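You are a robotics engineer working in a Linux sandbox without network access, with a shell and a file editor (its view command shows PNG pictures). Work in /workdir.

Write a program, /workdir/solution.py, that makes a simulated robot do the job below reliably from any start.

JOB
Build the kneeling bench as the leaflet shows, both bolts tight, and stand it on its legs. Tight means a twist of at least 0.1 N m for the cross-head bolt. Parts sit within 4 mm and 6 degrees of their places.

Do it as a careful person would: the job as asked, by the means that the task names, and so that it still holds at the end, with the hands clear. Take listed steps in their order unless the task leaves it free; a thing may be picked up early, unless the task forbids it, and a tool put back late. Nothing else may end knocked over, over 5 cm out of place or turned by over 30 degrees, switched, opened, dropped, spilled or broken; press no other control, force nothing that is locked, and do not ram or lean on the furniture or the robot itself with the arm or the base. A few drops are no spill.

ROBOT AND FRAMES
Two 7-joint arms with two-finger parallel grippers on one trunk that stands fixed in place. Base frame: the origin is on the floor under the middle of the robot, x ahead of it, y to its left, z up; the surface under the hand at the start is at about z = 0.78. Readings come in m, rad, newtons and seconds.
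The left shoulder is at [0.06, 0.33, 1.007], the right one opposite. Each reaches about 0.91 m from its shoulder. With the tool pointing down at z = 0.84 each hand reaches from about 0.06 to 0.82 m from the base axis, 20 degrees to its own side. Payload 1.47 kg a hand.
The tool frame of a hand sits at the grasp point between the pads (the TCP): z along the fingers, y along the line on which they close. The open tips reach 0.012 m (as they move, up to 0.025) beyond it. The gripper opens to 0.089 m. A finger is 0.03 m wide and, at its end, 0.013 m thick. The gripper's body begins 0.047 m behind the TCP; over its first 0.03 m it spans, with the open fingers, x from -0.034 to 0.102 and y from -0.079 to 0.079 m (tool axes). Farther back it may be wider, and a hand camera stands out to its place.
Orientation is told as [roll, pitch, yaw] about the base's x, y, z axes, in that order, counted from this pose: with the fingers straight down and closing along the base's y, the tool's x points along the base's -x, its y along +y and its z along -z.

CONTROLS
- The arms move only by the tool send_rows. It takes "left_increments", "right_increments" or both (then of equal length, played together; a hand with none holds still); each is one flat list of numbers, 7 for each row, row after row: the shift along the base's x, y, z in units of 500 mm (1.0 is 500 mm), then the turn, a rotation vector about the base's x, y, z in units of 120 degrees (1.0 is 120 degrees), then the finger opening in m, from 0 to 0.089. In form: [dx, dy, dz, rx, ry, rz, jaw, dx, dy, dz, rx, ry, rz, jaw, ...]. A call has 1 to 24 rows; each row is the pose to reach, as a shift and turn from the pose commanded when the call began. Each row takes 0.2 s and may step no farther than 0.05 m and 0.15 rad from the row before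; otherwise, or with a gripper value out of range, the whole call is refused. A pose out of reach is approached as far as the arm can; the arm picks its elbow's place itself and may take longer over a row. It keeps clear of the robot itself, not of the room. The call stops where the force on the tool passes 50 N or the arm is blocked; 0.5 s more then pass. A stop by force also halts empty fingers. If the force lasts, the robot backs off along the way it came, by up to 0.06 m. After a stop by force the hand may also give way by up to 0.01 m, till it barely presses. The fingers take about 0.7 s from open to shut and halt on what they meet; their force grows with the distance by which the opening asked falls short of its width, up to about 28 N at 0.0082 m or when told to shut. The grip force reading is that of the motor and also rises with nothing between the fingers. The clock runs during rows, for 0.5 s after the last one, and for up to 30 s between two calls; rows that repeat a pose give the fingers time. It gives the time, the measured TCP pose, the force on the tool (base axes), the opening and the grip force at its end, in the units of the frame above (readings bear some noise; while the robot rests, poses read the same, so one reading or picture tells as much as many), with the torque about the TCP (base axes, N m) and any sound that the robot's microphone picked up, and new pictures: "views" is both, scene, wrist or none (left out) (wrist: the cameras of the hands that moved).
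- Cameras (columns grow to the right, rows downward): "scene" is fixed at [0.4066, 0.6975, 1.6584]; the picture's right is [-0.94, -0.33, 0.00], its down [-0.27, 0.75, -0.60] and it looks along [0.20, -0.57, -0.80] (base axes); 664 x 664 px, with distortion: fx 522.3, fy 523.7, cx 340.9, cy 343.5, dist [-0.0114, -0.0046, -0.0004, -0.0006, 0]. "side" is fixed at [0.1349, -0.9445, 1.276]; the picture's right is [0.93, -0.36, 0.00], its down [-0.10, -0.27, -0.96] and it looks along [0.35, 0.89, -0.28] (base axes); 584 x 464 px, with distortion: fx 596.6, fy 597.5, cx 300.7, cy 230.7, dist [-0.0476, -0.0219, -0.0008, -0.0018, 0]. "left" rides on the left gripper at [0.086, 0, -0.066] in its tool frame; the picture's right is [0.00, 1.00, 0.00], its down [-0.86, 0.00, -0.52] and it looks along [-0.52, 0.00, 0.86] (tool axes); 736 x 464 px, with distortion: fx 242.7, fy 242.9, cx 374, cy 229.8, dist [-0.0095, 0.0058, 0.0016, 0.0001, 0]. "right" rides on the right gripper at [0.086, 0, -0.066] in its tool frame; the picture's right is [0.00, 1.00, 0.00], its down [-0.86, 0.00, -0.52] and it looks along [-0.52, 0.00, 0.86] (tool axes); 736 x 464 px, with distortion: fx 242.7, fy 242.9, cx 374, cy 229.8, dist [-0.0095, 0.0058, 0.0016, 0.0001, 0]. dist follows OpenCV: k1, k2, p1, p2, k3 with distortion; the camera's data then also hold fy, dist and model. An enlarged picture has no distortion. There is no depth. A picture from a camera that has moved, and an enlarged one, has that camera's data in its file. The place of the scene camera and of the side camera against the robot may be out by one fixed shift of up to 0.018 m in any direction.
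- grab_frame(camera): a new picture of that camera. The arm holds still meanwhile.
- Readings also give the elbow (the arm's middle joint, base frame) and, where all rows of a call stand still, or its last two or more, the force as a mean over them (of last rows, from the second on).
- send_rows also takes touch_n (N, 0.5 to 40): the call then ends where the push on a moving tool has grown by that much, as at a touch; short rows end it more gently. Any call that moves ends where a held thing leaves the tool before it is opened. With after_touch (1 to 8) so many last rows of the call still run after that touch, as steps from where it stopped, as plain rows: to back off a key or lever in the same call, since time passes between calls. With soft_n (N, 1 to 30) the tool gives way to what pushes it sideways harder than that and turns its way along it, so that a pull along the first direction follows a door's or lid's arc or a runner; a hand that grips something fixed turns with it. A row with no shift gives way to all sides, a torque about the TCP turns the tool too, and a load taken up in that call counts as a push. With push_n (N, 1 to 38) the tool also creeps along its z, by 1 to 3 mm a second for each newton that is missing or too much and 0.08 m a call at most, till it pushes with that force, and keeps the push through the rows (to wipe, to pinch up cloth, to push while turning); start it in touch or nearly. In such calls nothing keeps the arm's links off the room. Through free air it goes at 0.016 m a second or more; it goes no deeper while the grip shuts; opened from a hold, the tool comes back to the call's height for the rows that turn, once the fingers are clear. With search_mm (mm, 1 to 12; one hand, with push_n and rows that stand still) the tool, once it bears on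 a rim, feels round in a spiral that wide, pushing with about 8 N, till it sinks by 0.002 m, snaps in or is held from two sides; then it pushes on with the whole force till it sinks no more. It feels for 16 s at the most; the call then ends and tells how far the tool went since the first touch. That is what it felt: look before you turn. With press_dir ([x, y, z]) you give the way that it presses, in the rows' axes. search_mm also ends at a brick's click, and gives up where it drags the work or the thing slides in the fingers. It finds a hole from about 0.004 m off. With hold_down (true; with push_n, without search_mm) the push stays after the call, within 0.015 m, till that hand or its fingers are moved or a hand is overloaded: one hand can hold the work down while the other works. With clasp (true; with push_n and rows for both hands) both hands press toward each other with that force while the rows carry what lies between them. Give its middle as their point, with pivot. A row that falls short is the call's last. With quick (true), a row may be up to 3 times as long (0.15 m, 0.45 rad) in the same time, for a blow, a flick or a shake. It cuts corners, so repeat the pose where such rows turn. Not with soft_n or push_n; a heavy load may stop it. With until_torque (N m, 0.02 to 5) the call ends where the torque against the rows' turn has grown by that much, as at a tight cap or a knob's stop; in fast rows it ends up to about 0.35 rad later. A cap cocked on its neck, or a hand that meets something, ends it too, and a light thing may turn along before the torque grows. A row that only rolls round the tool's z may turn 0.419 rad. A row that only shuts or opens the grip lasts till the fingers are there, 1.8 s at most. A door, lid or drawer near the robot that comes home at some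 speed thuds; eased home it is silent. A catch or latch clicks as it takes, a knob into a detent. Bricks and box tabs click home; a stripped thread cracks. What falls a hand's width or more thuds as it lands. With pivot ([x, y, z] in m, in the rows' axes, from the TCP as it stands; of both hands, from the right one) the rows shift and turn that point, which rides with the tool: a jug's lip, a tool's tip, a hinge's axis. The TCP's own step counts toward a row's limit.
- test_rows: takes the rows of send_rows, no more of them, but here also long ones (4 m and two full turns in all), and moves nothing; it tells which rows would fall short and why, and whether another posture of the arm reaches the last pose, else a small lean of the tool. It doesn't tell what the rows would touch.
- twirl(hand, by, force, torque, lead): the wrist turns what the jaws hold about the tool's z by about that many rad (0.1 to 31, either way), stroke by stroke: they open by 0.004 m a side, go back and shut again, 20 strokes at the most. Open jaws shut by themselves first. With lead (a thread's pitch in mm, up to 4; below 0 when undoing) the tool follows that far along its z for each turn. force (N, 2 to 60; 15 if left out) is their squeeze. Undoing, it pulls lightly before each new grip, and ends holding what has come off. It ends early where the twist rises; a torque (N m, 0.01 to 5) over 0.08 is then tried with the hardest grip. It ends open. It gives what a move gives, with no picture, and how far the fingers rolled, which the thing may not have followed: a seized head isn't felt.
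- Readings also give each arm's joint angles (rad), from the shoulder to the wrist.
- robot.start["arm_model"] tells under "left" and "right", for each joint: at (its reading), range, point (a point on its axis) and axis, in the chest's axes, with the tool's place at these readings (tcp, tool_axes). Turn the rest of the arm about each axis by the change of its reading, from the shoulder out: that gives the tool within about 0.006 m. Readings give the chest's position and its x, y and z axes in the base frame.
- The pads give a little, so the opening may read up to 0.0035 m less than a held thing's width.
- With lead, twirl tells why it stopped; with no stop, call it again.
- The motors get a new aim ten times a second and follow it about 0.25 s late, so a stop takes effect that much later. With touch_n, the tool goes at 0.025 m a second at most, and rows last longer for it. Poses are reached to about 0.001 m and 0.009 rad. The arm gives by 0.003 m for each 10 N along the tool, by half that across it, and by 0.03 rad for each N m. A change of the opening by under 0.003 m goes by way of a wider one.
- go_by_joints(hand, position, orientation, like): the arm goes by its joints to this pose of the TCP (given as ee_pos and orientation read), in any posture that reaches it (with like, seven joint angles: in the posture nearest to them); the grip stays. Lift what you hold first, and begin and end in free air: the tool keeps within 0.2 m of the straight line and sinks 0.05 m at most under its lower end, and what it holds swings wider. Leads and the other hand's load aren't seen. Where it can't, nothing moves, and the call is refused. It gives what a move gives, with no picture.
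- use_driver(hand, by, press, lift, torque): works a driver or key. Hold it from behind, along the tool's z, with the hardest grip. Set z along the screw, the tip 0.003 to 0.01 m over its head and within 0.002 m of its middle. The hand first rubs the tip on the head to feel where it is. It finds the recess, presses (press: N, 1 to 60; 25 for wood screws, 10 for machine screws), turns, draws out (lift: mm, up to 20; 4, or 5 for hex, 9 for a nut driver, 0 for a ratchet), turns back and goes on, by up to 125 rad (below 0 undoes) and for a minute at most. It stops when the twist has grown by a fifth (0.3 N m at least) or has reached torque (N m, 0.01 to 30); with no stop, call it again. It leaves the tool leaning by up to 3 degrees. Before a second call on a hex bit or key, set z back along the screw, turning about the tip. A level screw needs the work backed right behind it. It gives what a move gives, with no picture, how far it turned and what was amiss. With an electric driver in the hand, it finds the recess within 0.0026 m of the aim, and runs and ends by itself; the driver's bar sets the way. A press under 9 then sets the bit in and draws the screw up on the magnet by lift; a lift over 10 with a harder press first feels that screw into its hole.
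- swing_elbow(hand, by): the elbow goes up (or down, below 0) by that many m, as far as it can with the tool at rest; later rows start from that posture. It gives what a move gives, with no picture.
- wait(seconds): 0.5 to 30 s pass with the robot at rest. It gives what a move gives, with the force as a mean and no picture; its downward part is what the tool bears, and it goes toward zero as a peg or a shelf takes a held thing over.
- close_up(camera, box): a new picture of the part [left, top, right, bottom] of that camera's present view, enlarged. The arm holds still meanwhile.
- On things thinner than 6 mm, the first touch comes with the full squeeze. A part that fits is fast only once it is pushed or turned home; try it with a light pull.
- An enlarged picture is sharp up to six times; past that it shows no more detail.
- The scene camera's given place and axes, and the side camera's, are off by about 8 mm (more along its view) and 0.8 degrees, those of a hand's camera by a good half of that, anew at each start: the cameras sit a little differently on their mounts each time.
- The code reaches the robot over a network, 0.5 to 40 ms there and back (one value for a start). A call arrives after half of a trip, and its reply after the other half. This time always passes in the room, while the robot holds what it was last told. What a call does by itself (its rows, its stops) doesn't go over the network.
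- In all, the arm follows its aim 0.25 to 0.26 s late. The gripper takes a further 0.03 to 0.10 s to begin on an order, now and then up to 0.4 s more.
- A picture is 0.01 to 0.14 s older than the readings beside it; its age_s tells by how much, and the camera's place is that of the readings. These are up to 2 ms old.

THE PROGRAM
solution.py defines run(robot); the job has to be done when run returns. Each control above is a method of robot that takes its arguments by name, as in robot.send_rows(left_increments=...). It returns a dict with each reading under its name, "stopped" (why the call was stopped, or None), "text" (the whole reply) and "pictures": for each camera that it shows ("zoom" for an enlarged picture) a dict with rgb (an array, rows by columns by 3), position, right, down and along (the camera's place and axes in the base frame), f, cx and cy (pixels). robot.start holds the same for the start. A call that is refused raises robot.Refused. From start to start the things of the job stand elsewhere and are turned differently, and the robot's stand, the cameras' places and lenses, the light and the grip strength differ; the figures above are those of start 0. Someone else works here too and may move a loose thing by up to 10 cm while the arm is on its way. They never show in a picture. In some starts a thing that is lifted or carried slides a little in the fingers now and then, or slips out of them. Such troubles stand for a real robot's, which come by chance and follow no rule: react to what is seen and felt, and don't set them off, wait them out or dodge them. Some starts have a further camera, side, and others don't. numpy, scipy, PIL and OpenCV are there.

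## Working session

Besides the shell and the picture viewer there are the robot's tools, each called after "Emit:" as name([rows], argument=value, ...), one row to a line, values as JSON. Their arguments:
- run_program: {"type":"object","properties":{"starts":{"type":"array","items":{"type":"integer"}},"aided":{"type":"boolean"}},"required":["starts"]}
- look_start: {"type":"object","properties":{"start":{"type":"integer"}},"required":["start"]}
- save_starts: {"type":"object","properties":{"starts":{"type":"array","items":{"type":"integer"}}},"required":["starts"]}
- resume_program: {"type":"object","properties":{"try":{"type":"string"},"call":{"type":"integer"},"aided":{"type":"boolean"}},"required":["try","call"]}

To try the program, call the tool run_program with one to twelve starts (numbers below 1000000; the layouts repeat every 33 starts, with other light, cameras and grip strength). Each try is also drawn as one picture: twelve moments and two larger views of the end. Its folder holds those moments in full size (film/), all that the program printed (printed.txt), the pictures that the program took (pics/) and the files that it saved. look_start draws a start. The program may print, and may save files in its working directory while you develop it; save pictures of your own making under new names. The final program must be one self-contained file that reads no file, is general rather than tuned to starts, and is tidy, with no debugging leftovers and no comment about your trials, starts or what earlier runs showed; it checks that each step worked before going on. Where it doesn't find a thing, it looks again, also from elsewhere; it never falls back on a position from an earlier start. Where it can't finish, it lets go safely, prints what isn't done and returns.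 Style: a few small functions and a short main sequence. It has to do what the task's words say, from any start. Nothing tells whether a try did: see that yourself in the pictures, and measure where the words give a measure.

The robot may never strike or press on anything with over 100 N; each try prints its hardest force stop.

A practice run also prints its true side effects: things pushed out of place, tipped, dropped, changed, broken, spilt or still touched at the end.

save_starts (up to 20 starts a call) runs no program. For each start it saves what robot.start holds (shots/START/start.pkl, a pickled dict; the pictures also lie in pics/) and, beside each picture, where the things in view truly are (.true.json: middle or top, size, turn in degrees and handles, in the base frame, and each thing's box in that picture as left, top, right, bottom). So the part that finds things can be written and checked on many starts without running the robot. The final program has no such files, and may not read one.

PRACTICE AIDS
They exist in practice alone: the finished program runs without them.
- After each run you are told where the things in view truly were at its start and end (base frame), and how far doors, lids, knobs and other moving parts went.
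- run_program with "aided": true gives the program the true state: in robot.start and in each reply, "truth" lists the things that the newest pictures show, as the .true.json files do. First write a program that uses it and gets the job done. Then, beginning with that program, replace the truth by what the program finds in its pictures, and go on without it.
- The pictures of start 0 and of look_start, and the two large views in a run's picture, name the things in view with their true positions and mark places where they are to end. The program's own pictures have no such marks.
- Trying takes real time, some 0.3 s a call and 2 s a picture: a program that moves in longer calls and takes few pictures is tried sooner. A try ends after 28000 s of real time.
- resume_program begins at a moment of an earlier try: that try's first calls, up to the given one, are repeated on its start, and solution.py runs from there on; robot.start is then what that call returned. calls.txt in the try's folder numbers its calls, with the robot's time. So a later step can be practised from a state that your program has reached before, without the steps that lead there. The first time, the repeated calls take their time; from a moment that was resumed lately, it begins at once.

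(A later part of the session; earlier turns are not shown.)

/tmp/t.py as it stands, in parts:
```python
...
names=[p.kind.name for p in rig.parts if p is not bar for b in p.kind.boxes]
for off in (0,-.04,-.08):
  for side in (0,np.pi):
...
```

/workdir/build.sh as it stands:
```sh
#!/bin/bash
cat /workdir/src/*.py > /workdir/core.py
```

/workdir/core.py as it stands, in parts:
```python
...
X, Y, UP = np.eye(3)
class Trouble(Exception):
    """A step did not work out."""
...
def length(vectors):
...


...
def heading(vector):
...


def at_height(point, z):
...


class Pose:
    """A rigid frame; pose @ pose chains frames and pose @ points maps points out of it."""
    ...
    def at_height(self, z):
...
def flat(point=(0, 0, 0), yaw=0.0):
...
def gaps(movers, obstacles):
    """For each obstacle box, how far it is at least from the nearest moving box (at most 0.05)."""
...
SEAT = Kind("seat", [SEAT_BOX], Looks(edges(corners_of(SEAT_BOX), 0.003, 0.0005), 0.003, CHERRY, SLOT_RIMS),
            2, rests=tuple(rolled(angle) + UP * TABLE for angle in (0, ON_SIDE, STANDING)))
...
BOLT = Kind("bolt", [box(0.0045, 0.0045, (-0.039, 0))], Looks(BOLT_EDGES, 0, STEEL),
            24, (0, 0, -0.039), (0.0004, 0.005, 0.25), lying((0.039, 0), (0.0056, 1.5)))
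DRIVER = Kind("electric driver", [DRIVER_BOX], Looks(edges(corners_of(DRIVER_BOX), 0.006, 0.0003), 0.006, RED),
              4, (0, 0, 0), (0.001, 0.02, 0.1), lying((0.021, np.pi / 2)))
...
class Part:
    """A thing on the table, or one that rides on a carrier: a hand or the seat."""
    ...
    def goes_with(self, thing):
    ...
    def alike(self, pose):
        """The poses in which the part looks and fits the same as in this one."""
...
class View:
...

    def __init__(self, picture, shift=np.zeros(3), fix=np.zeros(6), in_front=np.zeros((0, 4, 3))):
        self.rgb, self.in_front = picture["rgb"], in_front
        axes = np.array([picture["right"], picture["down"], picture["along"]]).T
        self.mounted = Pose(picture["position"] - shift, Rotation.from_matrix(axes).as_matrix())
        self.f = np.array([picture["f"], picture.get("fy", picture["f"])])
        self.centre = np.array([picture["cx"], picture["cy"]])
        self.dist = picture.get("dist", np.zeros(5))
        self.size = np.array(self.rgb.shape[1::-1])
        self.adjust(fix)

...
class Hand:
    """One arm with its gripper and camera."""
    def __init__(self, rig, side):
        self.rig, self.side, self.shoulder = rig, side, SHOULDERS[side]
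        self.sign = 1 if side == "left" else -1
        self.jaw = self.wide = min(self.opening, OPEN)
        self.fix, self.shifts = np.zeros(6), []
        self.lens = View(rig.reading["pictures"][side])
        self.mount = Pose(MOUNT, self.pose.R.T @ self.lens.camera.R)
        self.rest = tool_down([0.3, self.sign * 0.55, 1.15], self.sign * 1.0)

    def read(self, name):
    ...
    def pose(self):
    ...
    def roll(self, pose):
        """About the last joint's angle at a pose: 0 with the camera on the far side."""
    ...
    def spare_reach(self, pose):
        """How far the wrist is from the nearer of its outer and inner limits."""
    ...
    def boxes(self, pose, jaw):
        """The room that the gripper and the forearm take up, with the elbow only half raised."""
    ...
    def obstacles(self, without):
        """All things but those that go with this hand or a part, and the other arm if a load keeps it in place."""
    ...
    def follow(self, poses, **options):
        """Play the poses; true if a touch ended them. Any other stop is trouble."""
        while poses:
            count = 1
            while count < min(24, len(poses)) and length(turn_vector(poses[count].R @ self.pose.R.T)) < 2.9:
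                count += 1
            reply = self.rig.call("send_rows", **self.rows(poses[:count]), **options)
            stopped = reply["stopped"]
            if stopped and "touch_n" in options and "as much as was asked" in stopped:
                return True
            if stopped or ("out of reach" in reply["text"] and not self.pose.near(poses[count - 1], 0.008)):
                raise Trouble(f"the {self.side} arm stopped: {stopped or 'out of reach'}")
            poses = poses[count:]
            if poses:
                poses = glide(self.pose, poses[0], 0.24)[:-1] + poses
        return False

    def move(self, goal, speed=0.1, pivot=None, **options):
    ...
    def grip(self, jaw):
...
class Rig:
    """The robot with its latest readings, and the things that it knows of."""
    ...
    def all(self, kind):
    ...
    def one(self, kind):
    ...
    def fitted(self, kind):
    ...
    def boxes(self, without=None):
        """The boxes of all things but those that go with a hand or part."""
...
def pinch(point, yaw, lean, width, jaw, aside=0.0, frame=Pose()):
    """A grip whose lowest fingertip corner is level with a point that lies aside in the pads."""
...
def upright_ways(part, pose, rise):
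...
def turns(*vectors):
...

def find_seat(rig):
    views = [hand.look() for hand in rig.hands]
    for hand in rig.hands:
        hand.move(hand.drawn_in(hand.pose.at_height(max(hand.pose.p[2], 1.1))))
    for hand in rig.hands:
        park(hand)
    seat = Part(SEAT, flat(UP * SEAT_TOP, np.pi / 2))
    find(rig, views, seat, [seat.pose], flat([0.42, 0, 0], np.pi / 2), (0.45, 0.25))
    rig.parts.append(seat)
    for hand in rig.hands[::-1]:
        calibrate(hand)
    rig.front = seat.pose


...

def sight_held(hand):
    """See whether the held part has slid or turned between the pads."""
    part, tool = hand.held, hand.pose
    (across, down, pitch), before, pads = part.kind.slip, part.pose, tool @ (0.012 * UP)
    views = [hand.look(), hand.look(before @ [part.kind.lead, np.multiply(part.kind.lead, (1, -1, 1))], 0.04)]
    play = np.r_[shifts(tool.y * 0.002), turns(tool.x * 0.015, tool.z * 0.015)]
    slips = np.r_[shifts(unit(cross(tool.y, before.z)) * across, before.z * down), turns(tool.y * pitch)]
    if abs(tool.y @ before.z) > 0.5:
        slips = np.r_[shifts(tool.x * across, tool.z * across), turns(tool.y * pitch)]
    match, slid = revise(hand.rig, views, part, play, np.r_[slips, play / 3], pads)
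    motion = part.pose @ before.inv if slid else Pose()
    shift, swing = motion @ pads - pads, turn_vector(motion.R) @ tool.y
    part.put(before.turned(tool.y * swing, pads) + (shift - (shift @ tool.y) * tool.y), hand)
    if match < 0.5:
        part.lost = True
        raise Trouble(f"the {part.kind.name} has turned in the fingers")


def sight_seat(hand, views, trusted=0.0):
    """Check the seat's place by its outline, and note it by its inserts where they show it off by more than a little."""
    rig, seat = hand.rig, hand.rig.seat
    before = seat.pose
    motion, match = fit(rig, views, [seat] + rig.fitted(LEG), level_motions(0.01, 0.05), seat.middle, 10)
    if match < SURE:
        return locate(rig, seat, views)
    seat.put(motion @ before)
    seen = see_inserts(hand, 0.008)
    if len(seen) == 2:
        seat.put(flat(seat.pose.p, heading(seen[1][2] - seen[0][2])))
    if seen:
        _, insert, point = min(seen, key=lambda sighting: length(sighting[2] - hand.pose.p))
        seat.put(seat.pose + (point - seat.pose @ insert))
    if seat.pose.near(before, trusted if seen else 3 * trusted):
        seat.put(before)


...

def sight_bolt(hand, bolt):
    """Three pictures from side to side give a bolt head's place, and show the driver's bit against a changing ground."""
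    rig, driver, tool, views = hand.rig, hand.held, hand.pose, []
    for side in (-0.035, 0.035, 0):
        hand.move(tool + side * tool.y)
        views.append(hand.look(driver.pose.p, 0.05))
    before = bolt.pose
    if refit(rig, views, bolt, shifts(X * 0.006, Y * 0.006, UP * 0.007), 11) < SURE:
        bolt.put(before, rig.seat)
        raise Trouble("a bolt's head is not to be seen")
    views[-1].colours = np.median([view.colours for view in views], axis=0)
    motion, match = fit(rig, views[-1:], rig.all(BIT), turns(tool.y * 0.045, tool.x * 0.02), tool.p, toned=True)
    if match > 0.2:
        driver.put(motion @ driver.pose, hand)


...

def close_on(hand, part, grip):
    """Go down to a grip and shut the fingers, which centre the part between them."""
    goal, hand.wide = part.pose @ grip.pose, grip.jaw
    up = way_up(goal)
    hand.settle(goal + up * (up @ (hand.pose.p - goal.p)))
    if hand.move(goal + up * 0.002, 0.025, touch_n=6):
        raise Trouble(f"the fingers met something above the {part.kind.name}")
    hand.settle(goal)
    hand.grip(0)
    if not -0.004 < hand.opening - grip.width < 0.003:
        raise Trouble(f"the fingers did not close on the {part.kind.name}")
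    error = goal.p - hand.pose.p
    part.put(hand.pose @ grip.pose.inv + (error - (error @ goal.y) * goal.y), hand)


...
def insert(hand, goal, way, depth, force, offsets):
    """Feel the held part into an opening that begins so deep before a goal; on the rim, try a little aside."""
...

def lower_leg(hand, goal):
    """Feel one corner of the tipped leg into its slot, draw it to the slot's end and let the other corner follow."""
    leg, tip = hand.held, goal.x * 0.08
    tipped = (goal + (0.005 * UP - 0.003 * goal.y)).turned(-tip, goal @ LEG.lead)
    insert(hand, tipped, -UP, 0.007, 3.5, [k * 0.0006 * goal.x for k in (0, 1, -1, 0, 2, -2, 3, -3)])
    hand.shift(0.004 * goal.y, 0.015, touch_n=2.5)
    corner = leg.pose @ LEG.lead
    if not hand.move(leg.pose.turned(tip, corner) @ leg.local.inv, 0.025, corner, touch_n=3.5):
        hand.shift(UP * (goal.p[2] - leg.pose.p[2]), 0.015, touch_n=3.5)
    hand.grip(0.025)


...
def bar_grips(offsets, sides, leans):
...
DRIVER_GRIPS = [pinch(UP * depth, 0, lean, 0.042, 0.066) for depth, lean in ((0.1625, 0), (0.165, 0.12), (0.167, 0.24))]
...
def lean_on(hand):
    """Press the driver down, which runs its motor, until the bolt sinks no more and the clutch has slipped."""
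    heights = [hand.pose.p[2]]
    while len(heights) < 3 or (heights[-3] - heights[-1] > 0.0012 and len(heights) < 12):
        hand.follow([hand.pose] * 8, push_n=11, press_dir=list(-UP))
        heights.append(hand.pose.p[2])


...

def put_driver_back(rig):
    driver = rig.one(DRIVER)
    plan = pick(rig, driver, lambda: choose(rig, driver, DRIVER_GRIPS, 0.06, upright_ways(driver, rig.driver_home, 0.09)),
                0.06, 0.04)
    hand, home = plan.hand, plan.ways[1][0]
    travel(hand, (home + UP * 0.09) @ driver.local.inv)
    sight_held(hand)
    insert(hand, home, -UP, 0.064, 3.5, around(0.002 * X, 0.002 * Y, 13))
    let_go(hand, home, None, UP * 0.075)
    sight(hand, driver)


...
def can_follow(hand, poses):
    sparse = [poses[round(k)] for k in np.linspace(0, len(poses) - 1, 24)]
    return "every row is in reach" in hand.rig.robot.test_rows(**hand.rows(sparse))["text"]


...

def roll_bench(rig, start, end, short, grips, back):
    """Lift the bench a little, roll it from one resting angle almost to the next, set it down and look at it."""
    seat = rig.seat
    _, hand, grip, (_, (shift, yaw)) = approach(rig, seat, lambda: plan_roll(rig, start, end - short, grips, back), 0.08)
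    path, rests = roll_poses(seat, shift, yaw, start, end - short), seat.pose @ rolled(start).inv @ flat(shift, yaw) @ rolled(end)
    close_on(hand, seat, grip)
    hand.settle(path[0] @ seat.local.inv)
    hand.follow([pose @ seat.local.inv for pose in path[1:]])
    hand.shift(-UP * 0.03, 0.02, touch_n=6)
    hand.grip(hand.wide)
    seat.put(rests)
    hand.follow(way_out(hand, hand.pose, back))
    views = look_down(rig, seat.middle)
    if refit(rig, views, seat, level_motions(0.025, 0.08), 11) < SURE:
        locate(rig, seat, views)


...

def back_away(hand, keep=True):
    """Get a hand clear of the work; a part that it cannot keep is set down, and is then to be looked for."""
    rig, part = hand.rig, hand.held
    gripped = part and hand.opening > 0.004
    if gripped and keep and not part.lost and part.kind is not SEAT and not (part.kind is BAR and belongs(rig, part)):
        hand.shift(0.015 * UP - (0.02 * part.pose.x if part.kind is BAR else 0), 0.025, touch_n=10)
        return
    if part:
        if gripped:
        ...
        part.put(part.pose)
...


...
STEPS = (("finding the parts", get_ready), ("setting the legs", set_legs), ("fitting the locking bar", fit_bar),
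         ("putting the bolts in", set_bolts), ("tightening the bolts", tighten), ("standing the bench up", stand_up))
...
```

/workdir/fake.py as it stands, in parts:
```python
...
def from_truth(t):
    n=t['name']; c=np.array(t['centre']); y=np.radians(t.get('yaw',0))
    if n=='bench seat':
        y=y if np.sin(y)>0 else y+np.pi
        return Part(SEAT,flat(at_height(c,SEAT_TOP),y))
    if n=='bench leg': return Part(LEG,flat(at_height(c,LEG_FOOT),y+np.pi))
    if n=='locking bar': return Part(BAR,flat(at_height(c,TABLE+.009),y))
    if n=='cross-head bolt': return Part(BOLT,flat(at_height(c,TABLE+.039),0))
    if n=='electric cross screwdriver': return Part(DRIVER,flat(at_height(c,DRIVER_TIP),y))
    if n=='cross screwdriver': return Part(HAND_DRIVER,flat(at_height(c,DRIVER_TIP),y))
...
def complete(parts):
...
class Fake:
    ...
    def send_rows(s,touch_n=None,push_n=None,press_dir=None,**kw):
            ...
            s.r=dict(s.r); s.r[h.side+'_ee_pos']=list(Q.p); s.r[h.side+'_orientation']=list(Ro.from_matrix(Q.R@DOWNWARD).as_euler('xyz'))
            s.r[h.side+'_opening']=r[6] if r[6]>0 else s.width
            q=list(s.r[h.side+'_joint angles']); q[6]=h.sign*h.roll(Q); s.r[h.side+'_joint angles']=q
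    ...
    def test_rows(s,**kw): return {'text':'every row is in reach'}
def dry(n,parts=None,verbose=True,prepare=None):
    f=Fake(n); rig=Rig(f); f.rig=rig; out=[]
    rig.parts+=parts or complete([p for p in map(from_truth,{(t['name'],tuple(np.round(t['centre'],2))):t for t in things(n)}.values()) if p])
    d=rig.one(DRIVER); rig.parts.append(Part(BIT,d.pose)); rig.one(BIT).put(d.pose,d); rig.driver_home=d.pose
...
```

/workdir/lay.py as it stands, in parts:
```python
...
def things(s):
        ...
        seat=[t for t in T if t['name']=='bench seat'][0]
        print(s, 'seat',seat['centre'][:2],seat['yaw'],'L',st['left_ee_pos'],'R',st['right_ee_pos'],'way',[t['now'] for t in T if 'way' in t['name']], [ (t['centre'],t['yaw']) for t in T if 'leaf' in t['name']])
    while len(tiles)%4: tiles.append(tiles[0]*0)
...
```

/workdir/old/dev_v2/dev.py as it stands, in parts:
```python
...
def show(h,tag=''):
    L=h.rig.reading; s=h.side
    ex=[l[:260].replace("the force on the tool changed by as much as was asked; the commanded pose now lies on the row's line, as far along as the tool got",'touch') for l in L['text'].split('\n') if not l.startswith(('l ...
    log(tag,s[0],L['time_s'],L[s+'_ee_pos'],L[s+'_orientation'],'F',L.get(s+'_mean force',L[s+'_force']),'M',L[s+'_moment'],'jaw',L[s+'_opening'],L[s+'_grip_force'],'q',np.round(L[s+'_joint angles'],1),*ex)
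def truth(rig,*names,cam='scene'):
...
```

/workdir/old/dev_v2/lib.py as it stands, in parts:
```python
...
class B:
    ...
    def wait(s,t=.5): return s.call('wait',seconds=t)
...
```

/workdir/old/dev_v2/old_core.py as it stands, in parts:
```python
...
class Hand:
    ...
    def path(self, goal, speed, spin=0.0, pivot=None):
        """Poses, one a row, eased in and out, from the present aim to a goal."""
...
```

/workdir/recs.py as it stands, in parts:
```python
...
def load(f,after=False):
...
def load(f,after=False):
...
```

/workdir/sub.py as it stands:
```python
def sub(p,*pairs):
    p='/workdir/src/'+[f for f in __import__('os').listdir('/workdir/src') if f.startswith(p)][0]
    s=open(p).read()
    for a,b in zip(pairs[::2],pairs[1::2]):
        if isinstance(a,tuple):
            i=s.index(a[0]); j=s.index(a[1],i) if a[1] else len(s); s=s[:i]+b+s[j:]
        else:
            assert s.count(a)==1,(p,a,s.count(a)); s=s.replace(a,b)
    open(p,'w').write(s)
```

```bash
cd /workdir; python - <<'E'
from sub import sub
sub('g',('def bar_grips','TAIL_GRIPS'),'''def bar_grips(offsets, sides, leans):
    grips = [pinch(np.array([offset, 0, -0.0055]), side, lean, 0.036, 0.046)
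             for offset in offsets for side in sides for lean in leans]
    return [grip._replace(cost=grip.cost + 30 * abs(grip.pose.p[0] - offsets[0])) for grip in grips]


''','bar_grips((0, -0.04, -0.08), (0, np.pi), (0, 0.2, -0.2, 0.35))','bar_grips((0, -0.04, -0.08, -0.11), (0, np.pi), (0, 0.2, -0.2, 0.35))')
E
./build.sh; python - <<'E'
import fake
fake.dry(19,verbose=2)
fake.dry(18,verbose=2)
E
```

```text
19 FAIL Trouble('no hand can get at the locking bar')['fit_bar', 'start_bar', 'relay', 'pick', 'approach'] t=79 calls=40 cpu=2 leg:r ln0.45 r-0.8 s142 | leg:r ln0.00 r-0.6 s96
18 ok t=442 calls=191 cpu=22 leg:r ln0.45 r-0.8 s102 | leg:l ln0.00 r0.5 s65 | loc:l ln0.20 r0.2 s214 | loc:r ln0.18 r1.7 s137 | loc:r ln0.05 r1.2 s191 | loc:l ln0.00 r-0.6 s214 | bol:r ln0.00 r1.2 s168 | bol:r ln0.15 r0.9 s55 | ele:l ln0.00 r0.3 s174 | sea:l ln0.00 r-0.6 s202 | sea:l ln0.10 r-0.7 s156
```

```bash
cd /workdir; sed -i 's/for off in (0,-.04,-.08):/for off in (-.08,-.11,-.13):/' /tmp/t.py; python /tmp/t.py; python - <<'E'
from fake import *
P=complete([p for p in map(from_truth,{(t['name'],tuple(np.round(t['centre'],2))):t for t in things(19)}.values()) if p])
for p in P: print(p.kind.name,p.pose.p,np.degrees(heading(p.pose.x)))
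E
```

```text
[('left', array([0.3 , 0.55, 1.15])), ('right', array([ 0.71, -0.16,  0.87]))]
-0.08 0 0 r s45 r-1.0 tool b -3
-0.08 0 0.2 r s73 r-1.1 tool b -0
-0.08 0 -0.2 r s13 r-0.9 tool b -5 | r s-19 r2.3 tool b 27
-0.08 0 0.35 l s-8 r-0.1 tool b 1 | r s92 r-1.1 tool b 1
-0.08 3.1 0 r s45 r2.2 tool b -3
-0.08 3.1 0.2 r s13 r2.2 tool b -5 | r s-19 r-0.9 leg 27
-0.08 3.1 -0.2 r s73 r2.1 tool b -0
-0.08 3.1 0.35 r s-13 r2.3 tool b -7 | r s5 r-0.9 tool b 23
-0.11 0 0 r s61 r-1.0 tool b 3
-0.11 0 0.2 l s-14 r-0.1 tool b 5 | r s87 r-1.1 tool b 5
-0.11 0 -0.2 r s30 r-1.0 tool b 1
-0.11 0 0.35 l s22 r-0.1 tool b 7 | r s104 r-1.2 tool b 7
-0.11 3.1 0 r s61 r2.1 tool b 3
-0.11 3.1 0.2 r s30 r2.2 tool b 1
-0.11 3.1 -0.2 r s87 r2.0 tool b 5
-0.11 3.1 0.35 r s6 r2.2 tool b -1 | r s-13 r-0.9 leg 16
-0.13 0 0 r s71 r-1.1 tool b 7
-0.13 0 0.2 l s6 r-0.1 tool b 9 | r s96 r-1.1 tool b 9
-0.13 0 -0.2 r s42 r-1.0 tool b 4
-0.13 0 0.35 l s42 r-0.1 tool b 11 | r s112 r-1.2 tool b 11
-0.13 3.1 0 r s71 r2.1 tool b 7
-0.13 3.1 0.2 r s42 r2.2 tool b 4
-0.13 3.1 -0.2 r s96 r2.0 tool b 9
-0.13 3.1 0.35 r s18 r2.2 tool b 2
seat [ 0.461 -0.333  0.8  ] 42.00000000000001
leg [ 0.702 -0.371  0.794] 45.999999999999986
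leg [ 0.653 -0.421  0.794] -134.0
locking bar [ 0.776 -0.216  0.789] -42.0
bolt [ 0.719 -0.24   0.819] 0.0
bolt [ 0.692 -0.261  0.819] 0.0
electric driver [ 0.72853214 -0.09211298  0.786     ] 42.00000000000001
hand driver [ 0.78406998 -0.153794    0.786     ] 42.00000000000001
tool block [ 0.75630106 -0.12295349  0.78      ] -48.000000000000014
leg holder [ 0.66000429 -0.41385277  0.78      ] -134.42127443439222
```

```bash
cd /workdir; python - <<'E'
s=open('fake.py').read()
s=s.replace("def dry(n","""def surveyed(n):
    import glob,spy
    for f in sorted(glob.glob(f'/workdir/runs/*_start{n}/rec/*survey*'))[::-1]:
        P=[Part(spy.KINDS[k],Pose(p,R)) for k,p,R,c in pickle.load(open(f,'rb'))['after']['parts'][1:] if k!='bit']
        if len(P)==11: return P
def dry(n""",1).replace("rig.parts+=parts or complete(","rig.parts+=parts or surveyed(n) or complete(")
open('fake.py','w').write(s)
from sub import sub
sub('g','(0, -0.04, -0.08, -0.11)','(0, -0.04, -0.08, -0.11, -0.135)')
E
./build.sh; python - <<'E'
import fake
print([n for n in range(20) if fake.surveyed(n)])
fake.dry(19,verbose=2)
E
```

```text
[12, 13, 14, 15, 16, 17, 18, 19]
19 FAIL Trouble('no hand can get at the electric driver')['tighten', 'pick', 'approach'] t=256 calls=120 cpu=19 leg:r ln0.45 r-0.9 s141 | leg:r ln0.00 r-0.6 s96 | loc:r ln0.00 r-1.1 s73 | loc:r ln0.18 r1.4 s160 | loc:r ln0.05 r0.9 s146 | loc:r ln0.00 r0.8 s170 | bol:r ln0.00 r0.4 s55 | bol:r ln0.00 r0.7 s85
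```

```bash
cd /workdir; cat > /tmp/t.py <<'E'
import sys; sys.path.insert(0,'/workdir')
import fake,core
from fake import *
def hook(rig):
    d=rig.one(DRIVER)
    names=[p.kind.name for p in rig.parts if not p.goes_with(d) for b in p.kind.boxes]
    for g in DRIVER_GRIPS+[pinch(UP*.169,0,.36,.042,.066),pinch(UP*.171,0,.5,.042,.066)]:
        for h in rig.hands:
            o=[]
            for al in d.alike(d.pose):
                P=al@g.pose; free=gaps(h.boxes(P,g.jaw),h.obstacles(d))
                o.append(f"{h.side[0]} s{h.spare_reach(P)*1000:.0f}/{h.spare_reach(P+UP*.075)*1000:.0f} r{h.roll(P):.1f} {names[free[1:].argmin()+1][:6]} {free[1:].min()*1000:.0f}")
            print(round(g.cost,2),' | '.join(o))
    for b in rig.all(BOLT):
        for h in rig.hands: print(h.side,[[round(h.spare_reach(w[-1]@g.pose)*1000) for w in upright_ways(b,flat(b.pose.p),.06)[::3]] for g in DRIVER_GRIPS])
    raise Trouble('x')
core.STEPS=fake.STEPS=STEPS[:4]+(('',hook),)
fake.dry(19)
E
python /tmp/t.py
```

```text
0 l s-91/-116 r2.7 hand d 44 | l s-91/-116 r-2.0 hand d 12 | l s-91/-116 r-0.4 hand d 44 | l s-91/-116 r1.1 hand d 12
0 r s-54/-80 r1.8 hand d 44 | r s-54/-80 r-2.9 hand d 12 | r s-54/-80 r-1.3 hand d 44 | r s-54/-80 r0.3 hand d 12
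0.12 l s-124/-148 r2.7 hand d 44 | l s-107/-132 r-2.0 hand d 14 | l s-62/-87 r-0.4 seat 50 | l s-79/-104 r1.2 hand d 14
0.12 r s-64/-90 r1.9 hand d 44 | r s-88/-114 r-2.9 hand d 14 | r s-47/-73 r-1.4 seat 50 | r s-23/-49 r0.3 hand d 14
0.46 l s-155/-180 r2.8 hand d 42 | l s-122/-146 r-2.1 hand d 14 | l s-33/-58 r-0.5 seat 50 | l s-67/-92 r1.2 hand d 14
0.46 r s-74/-100 r1.9 hand d 42 | r s-121/-147 r-2.9 hand d 14 | r s-40/-66 r-1.4 seat 50 | r s9/-18 r0.3 hand d 14
1.04 l s-185/-209 r2.8 hand d 39 | l s-136/-160 r-2.1 hand d 14 | l s-4/-29 r-0.5 seat 50 | l s-55/-80 r1.3 hand d 14
1.04 r s-84/-109 r2.0 hand d 39 | r s-153/-178 r-2.9 hand d 14 | r s-33/-59 r-1.4 seat 50 | r s39/13 r0.3 hand d 14
2.0 l s-219/-242 r2.8 hand d 34 | l s-153/-176 r-2.2 hand d 14 | l s27/4 r-0.5 seat 50 | l s-42/-66 r1.3 hand d 14
2.0 r s-95/-119 r2.0 hand d 34 | r s-189/-212 r-2.9 hand d 14 | r s-26/-51 r-1.5 seat 50 | r s73/47 r0.3 hand d 14
left [[-141, -141, -141, -141, -141, -141, -141, -141], [-128, -154, -172, -174, -157, -131, -112, -111], [-115, -166, -203, -205, -172, -121, -83, -81]]
right [[229, 229, 229, 229, 229, 229, 229, 229], [253, 241, 221, 203, 199, 210, 230, 249], [230, 254, 214, 180, 171, 193, 233, 239]]
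left [[-112, -112, -112, -112, -112, -112, -112, -112], [-94, -118, -140, -147, -134, -109, -87, -81], [-75, -124, -167, -180, -155, -106, -62, -49]]
right [[141, 141, 141, 141, 141, 141, 141, 141], [169, 162, 142, 119, 108, 114, 135, 157], [199, 185, 143, 99, 77, 90, 129, 175]]
19 FAIL Trouble('x')['hook'] t=256 calls=120 cpu=19 leg:r ln0.45 r-0.9 s141 | leg:r ln0.00 r-0.6 s96 | loc:r ln0.00 r-1.1 s73 | loc:r ln0.18 r1.4 s160 | loc:r ln0.05 r0.9 s146 | loc:r ln0.00 r0.8 s170 | bol:r ln0.00 r0.4 s55 | bol:r ln0.00 r0.7 s85
```

```bash
cd /workdir; python - <<'E'
from sub import sub
sub('g',('DRIVER_GRIPS = ','\n\n\ndef set_bolts'),'DRIVER_GRIPS = [pinch(UP * 0.163, 0, lean, 0.042, 0.066, -0.028 * lean) for lean in (0, 0.12, 0.24, 0.36, 0.5)]')
sub('f','''    for side in (-0.035, 0.035, 0):
        hand.move(tool + side * tool.y)
        views.append(hand.look(driver.pose.p, 0.05))
''','''    for side in (-0.035, 0.035, 0):
        hand.move(tool + (side * tool.y - 0.012 * at_height(tool.x, 0)))
        views.append(hand.look(driver.pose.p, 0.05))
''','turns(tool.y * 0.045, tool.x * 0.02), tool.p, toned=True)','turns(tool.y * 0.045, tool.x * 0.02), hand.pose.p, toned=True)')
E
./build.sh
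cat > spy.py <<'E'
"""development wrapper: logs calls, keeps the truth, records what the perception saw"""
import os,sys,pickle,time,copy,traceback
import numpy as np, cv2
import core
from core import *
np.set_printoptions(precision=4,suppress=True,linewidth=220)
LOG=open('log.txt','w') if '/runs/' in os.getcwd() else sys.stdout
NAMES={'seat':'bench seat','leg':'bench leg','locking bar':'locking bar','bolt':'cross-head bolt','electric driver':'electric cross screwdriver'}
CENTRE={'seat':[0,0,-.01],'leg':[0,0,.087],'locking bar':[0,0,0],'bolt':[0,0,-.0195],'electric driver':[0,0,.153]}
class Spy:
    def __init__(s,robot):
        s._r=robot; s.start=robot.start; s.truth=robot.start.get('truth',[]); s.all=list(s.truth); s.n=0; s.t=0; s.Refused=robot.Refused; s.views=[]; s.k=0
    def __getattr__(s,name):
        f=getattr(s._r,name)
        def call(**kw):
            r=f(**kw); s.n+=1; s.t=r.get('time_s',s.t)
            if r.get('pictures'): s.truth=r.get('truth',[]); s.all+=s.truth
            if name=='send_rows':
                h='left' if 'left_increments' in kw else 'right'
                ex=[l[:150] for l in r['text'].split('\n') if not l.startswith(('left_','right_','chest','time_s','left joints','right joints','stops so far','truth'))]
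                ex=[l.replace("the force on the tool changed by as much as was asked",'touch')[:60] if 'as much as was' in l else l for l in ex]
                if ex or 'push_n' in kw or 'touch_n' in kw:
                    log('    ',h[0],{k:v for k,v in kw.items() if 'incr' not in k and k!='press_dir'},r[h+'_ee_pos'],'F',r.get(h+'_mean force',r[h+'_force']),'M',r[h+'_moment'],'jaw',r[h+'_opening'],*ex)
            if name=='test_rows' and 'every row' not in r['text']: log('     test',r['text'][:170].replace('\n',' '))
            return r
        return call
SPY=None
def log(*a): print(f'{SPY.n:3d} {SPY.t:5.1f}' if SPY else '',*a,file=LOG,flush=True)
def true_of(part,truth=None):
    c=part.pose@CENTRE[part.kind.name]
    T=[t for t in (SPY.truth if truth is None else truth) if t['name']==NAMES[part.kind.name]]
    return min(T,key=lambda t:length(np.array(t['centre'])-c),default=None)
def miss(part,truth=None):
    t=true_of(part,truth); return None if t is None else (part.pose@CENTRE[part.kind.name]-t['centre'])*1000
def err(part,truth=None):
    t=true_of(part,truth)
    return 'unseen' if t is None else f"err {np.round(miss(part,truth),1)} yaw {np.degrees(heading(part.pose.x)):.1f}/{t['yaw']} tilt {np.degrees(np.arccos(min(1,part.pose.z[2]))):.1f}/{t['tilt']}"
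def state(rig):
    idx=lambda c: None if c is None else c.side if isinstance(c,Hand) else rig.parts.index(c)
    P=lambda q: q and (q.p,q.R)
    return dict(parts=[(p.kind.name,p.local.p,p.local.R,idx(p.carrier)) for p in rig.parts],lost=[p.lost for p in rig.parts],
                reading={k:v for k,v in rig.reading.items() if k not in('pictures','truth','text','arm_model')},tight=[idx(p) for p in rig.tight],
                hands={h.side:(h.fix.copy(),h.jaw) for h in rig.hands},wide=[h.wide for h in rig.hands],front=P(rig.front),home=P(rig.driver_home))
def pack(v):
    d=dict(v.__dict__); d={k:d[k] for k in('rgb','mounted','f','centre','dist','size','camera','in_front')}
    d['rgb']=cv2.imencode('.png',d['rgb'],[cv2.IMWRITE_PNG_COMPRESSION,1])[1]
    for k in('mounted','camera'): d[k]=(d[k].p,d[k].R)
    return d
def record(kind,rig,hand,part,views,before=None,truth=None,**extra):
    os.makedirs('rec',exist_ok=True); SPY.k+=1
    pickle.dump(dict(kind=kind,side=hand and hand.side,part=part and rig.parts.index(part),views=[pack(v) for v in views],state=before or state(rig),after=state(rig),truth=SPY.truth if truth is None else truth,call=SPY.n,**extra),
                open(f"rec/{SPY.k:03d}_{kind}_{part.kind.name.split()[-1] if part else ''}.pkl",'wb'))
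def trace(*names):
    for name in names:
        def wrap_(f,name=name):
            def g(*a,**k):
                try: return f(*a,**k)
                finally: log(name,*[x.side if isinstance(x,Hand) else x.kind.name for x in a if isinstance(x,(Hand,Part))],*[f'{x.pose.p} lean {np.arccos(min(1,-x.pose.z[2])):.2f} roll {x.roll(x.pose):.1f} q7 {x.read("joint angles")[6]:.1f} jaw {x.opening}' for x in a[:1] if isinstance(x,Hand)])
            return g
        setattr(core,name,wrap_(getattr(core,name)))
def run(robot):
    global SPY
    SPY=Spy(robot); t=time.time()
    try: core.run(SPY); log('END')
    except Exception as e:
        log('FAIL',traceback.format_exc()[-1500:]); print('FAIL',repr(e),[f.name for f in traceback.extract_tb(e.__traceback__)][2:])
    print(f'sim {SPY.t:.0f} real {time.time()-t:.0f}')
KINDS={k.name:k for k in vars(core).values() if isinstance(k,Kind)}
def set_state(rig,st):
    rig.parts=[Part(KINDS[n],Pose(p,R)) for n,p,R,c in st['parts']]
    for part,(n,p,R,c) in zip(rig.parts,st['parts']):
        part.carrier=None if c is None else rig.hands[c=='right'] if isinstance(c,str) else rig.parts[c]
    for h in rig.hands: h.fix,h.jaw=st['hands'][h.side]
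    for h,w in zip(rig.hands,st.get('wide',())): h.wide=w
    for p,l in zip(rig.parts,st.get('lost',())): p.lost=l
    rig.tight=[rig.parts[i] for i in st.get('tight',())]
    if st.get('front'): rig.front=Pose(*st['front'])
    if st.get('home'): rig.driver_home=Pose(*st['home'])
def resume(robot,rec,which='after'):
    global SPY
    import glob
    start=dict(robot.start)
    if 'left_ee_pos' not in start: start=dict(robot.wait(seconds=.5))
    start['pictures']={c:robot.grab_frame(camera=c)['pictures'][c] for c in('left','right')}
    SPY=Spy(robot); SPY.start=start; rig=Rig(SPY)
    set_state(rig,pickle.load(open(glob.glob('/workdir/runs/'+rec+'*')[0],'rb'))[which])
    return rig
E
cat > watch.py <<'E'
"""logging-only wrappers round the perception"""
import spy,core,builtins
from spy import *
STACK=[]
old_look=Hand.look
def look(self,*a,**k):
    v=old_look(self,*a,**k)
    for s in STACK: s['views'].append(v); s['truth']=list(spy.SPY.truth)+s['truth']
    return v
Hand.look=look
old_fit=core.fit
def fit_(*a,**k):
    m,q=old_fit(*a,**k)
    if STACK: STACK[-1]['q'].append(round(float(q),2))
    return m,q
core.fit=fit_
def newest(T):
    out=[]
    for t in T:
        if not any(o['name']==t['name'] and length(np.subtract(o['centre'],t['centre']))<.02 for o in out): out.append(t)
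    return out
def watch(name,tag,get,limit=2.5):
    f=getattr(core,name)
    def g(*a,**k):
        hand=a[0] if isinstance(a[0],Hand) else None; rig=hand.rig if hand else a[0]
        s=dict(views=[v for x in a if isinstance(x,list) for v in x],truth=list(spy.SPY.truth) if any(isinstance(x,list) for x in a) else [],q=[]); b=state(rig); STACK.append(s)
        was={p:p.pose for p in rig.parts}; parts=get(*a) if name not in('survey','find_seat') else None
        try: return f(*a,**k)
        finally:
            STACK.pop(); T=newest(s['truth']); parts=get(*a) if parts is None else parts
            record(tag,rig,hand,parts[0] if parts and name!='survey' else None,s['views'],b,T)
            for p in parts:
                d=miss(p,T); mv=length(p.pose@CENTRE[p.kind.name]-was[p]@CENTRE[p.kind.name])*1000 if p in was else 0
                line=f"{tag} {p.kind.name} moved {mv:.1f} {err(p,T)} q {s['q'][-6:]}"
                log(f'#{spy.SPY.k}',line,'fitted' if p.fitted else '')
                if d is not None and length(d)>limit: print(f'#{spy.SPY.k}',line[:95])
    setattr(core,name,g)
watch('find_seat','findseat',lambda rig:rig.all(SEAT))
watch('survey','survey',lambda rig:[p for p in rig.parts if p.kind.name in NAMES],3)
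watch('sight','sight',lambda h,p:[p])
watch('sight_held','held',lambda h:[h.held],3.5)
watch('sight_seat','seat',lambda h,*a:[h.rig.seat])
watch('inspect','inspect',lambda h,k:h.rig.fitted(k)+[h.rig.seat],3)
watch('sight_bolt','bolt',lambda h,b:[b,h.held],3)
watch('locate','locate',lambda rig,p,*a:[p],0)
trace('lower_leg','close_on','let_go','insert','drive','lean_on','roll_bench','relay','recover','back_away','put_driver_back')
def print_(*a):
    builtins.print(*a); log('PRINT',*a)
    if sys.exc_info()[1]: log([f.name for f in traceback.extract_tb(sys.exc_info()[2]) if f.name!='g'])
core.print=print_
E
cat > solution.py <<'E'
import sys; sys.path.insert(0,'/workdir')
import watch
from spy import run
E
python -c "
import fake; fake.dry(19,verbose=2)"; python -c "import watch"
```

```text
19 ok t=405 calls=182 cpu=23 leg:r ln0.45 r-0.9 s141 | leg:r ln0.00 r-0.6 s96 | loc:r ln0.00 r-1.1 s73 | loc:r ln0.18 r1.4 s160 | loc:r ln0.05 r0.9 s146 | loc:r ln0.00 r0.8 s170 | bol:r ln0.00 r0.4 s55 | bol:r ln0.00 r0.7 s85 | ele:r ln0.50 r0.3 s64 | sea:r ln0.00 r0.7 s192 | sea:r ln0.10 r0.8 s247
```

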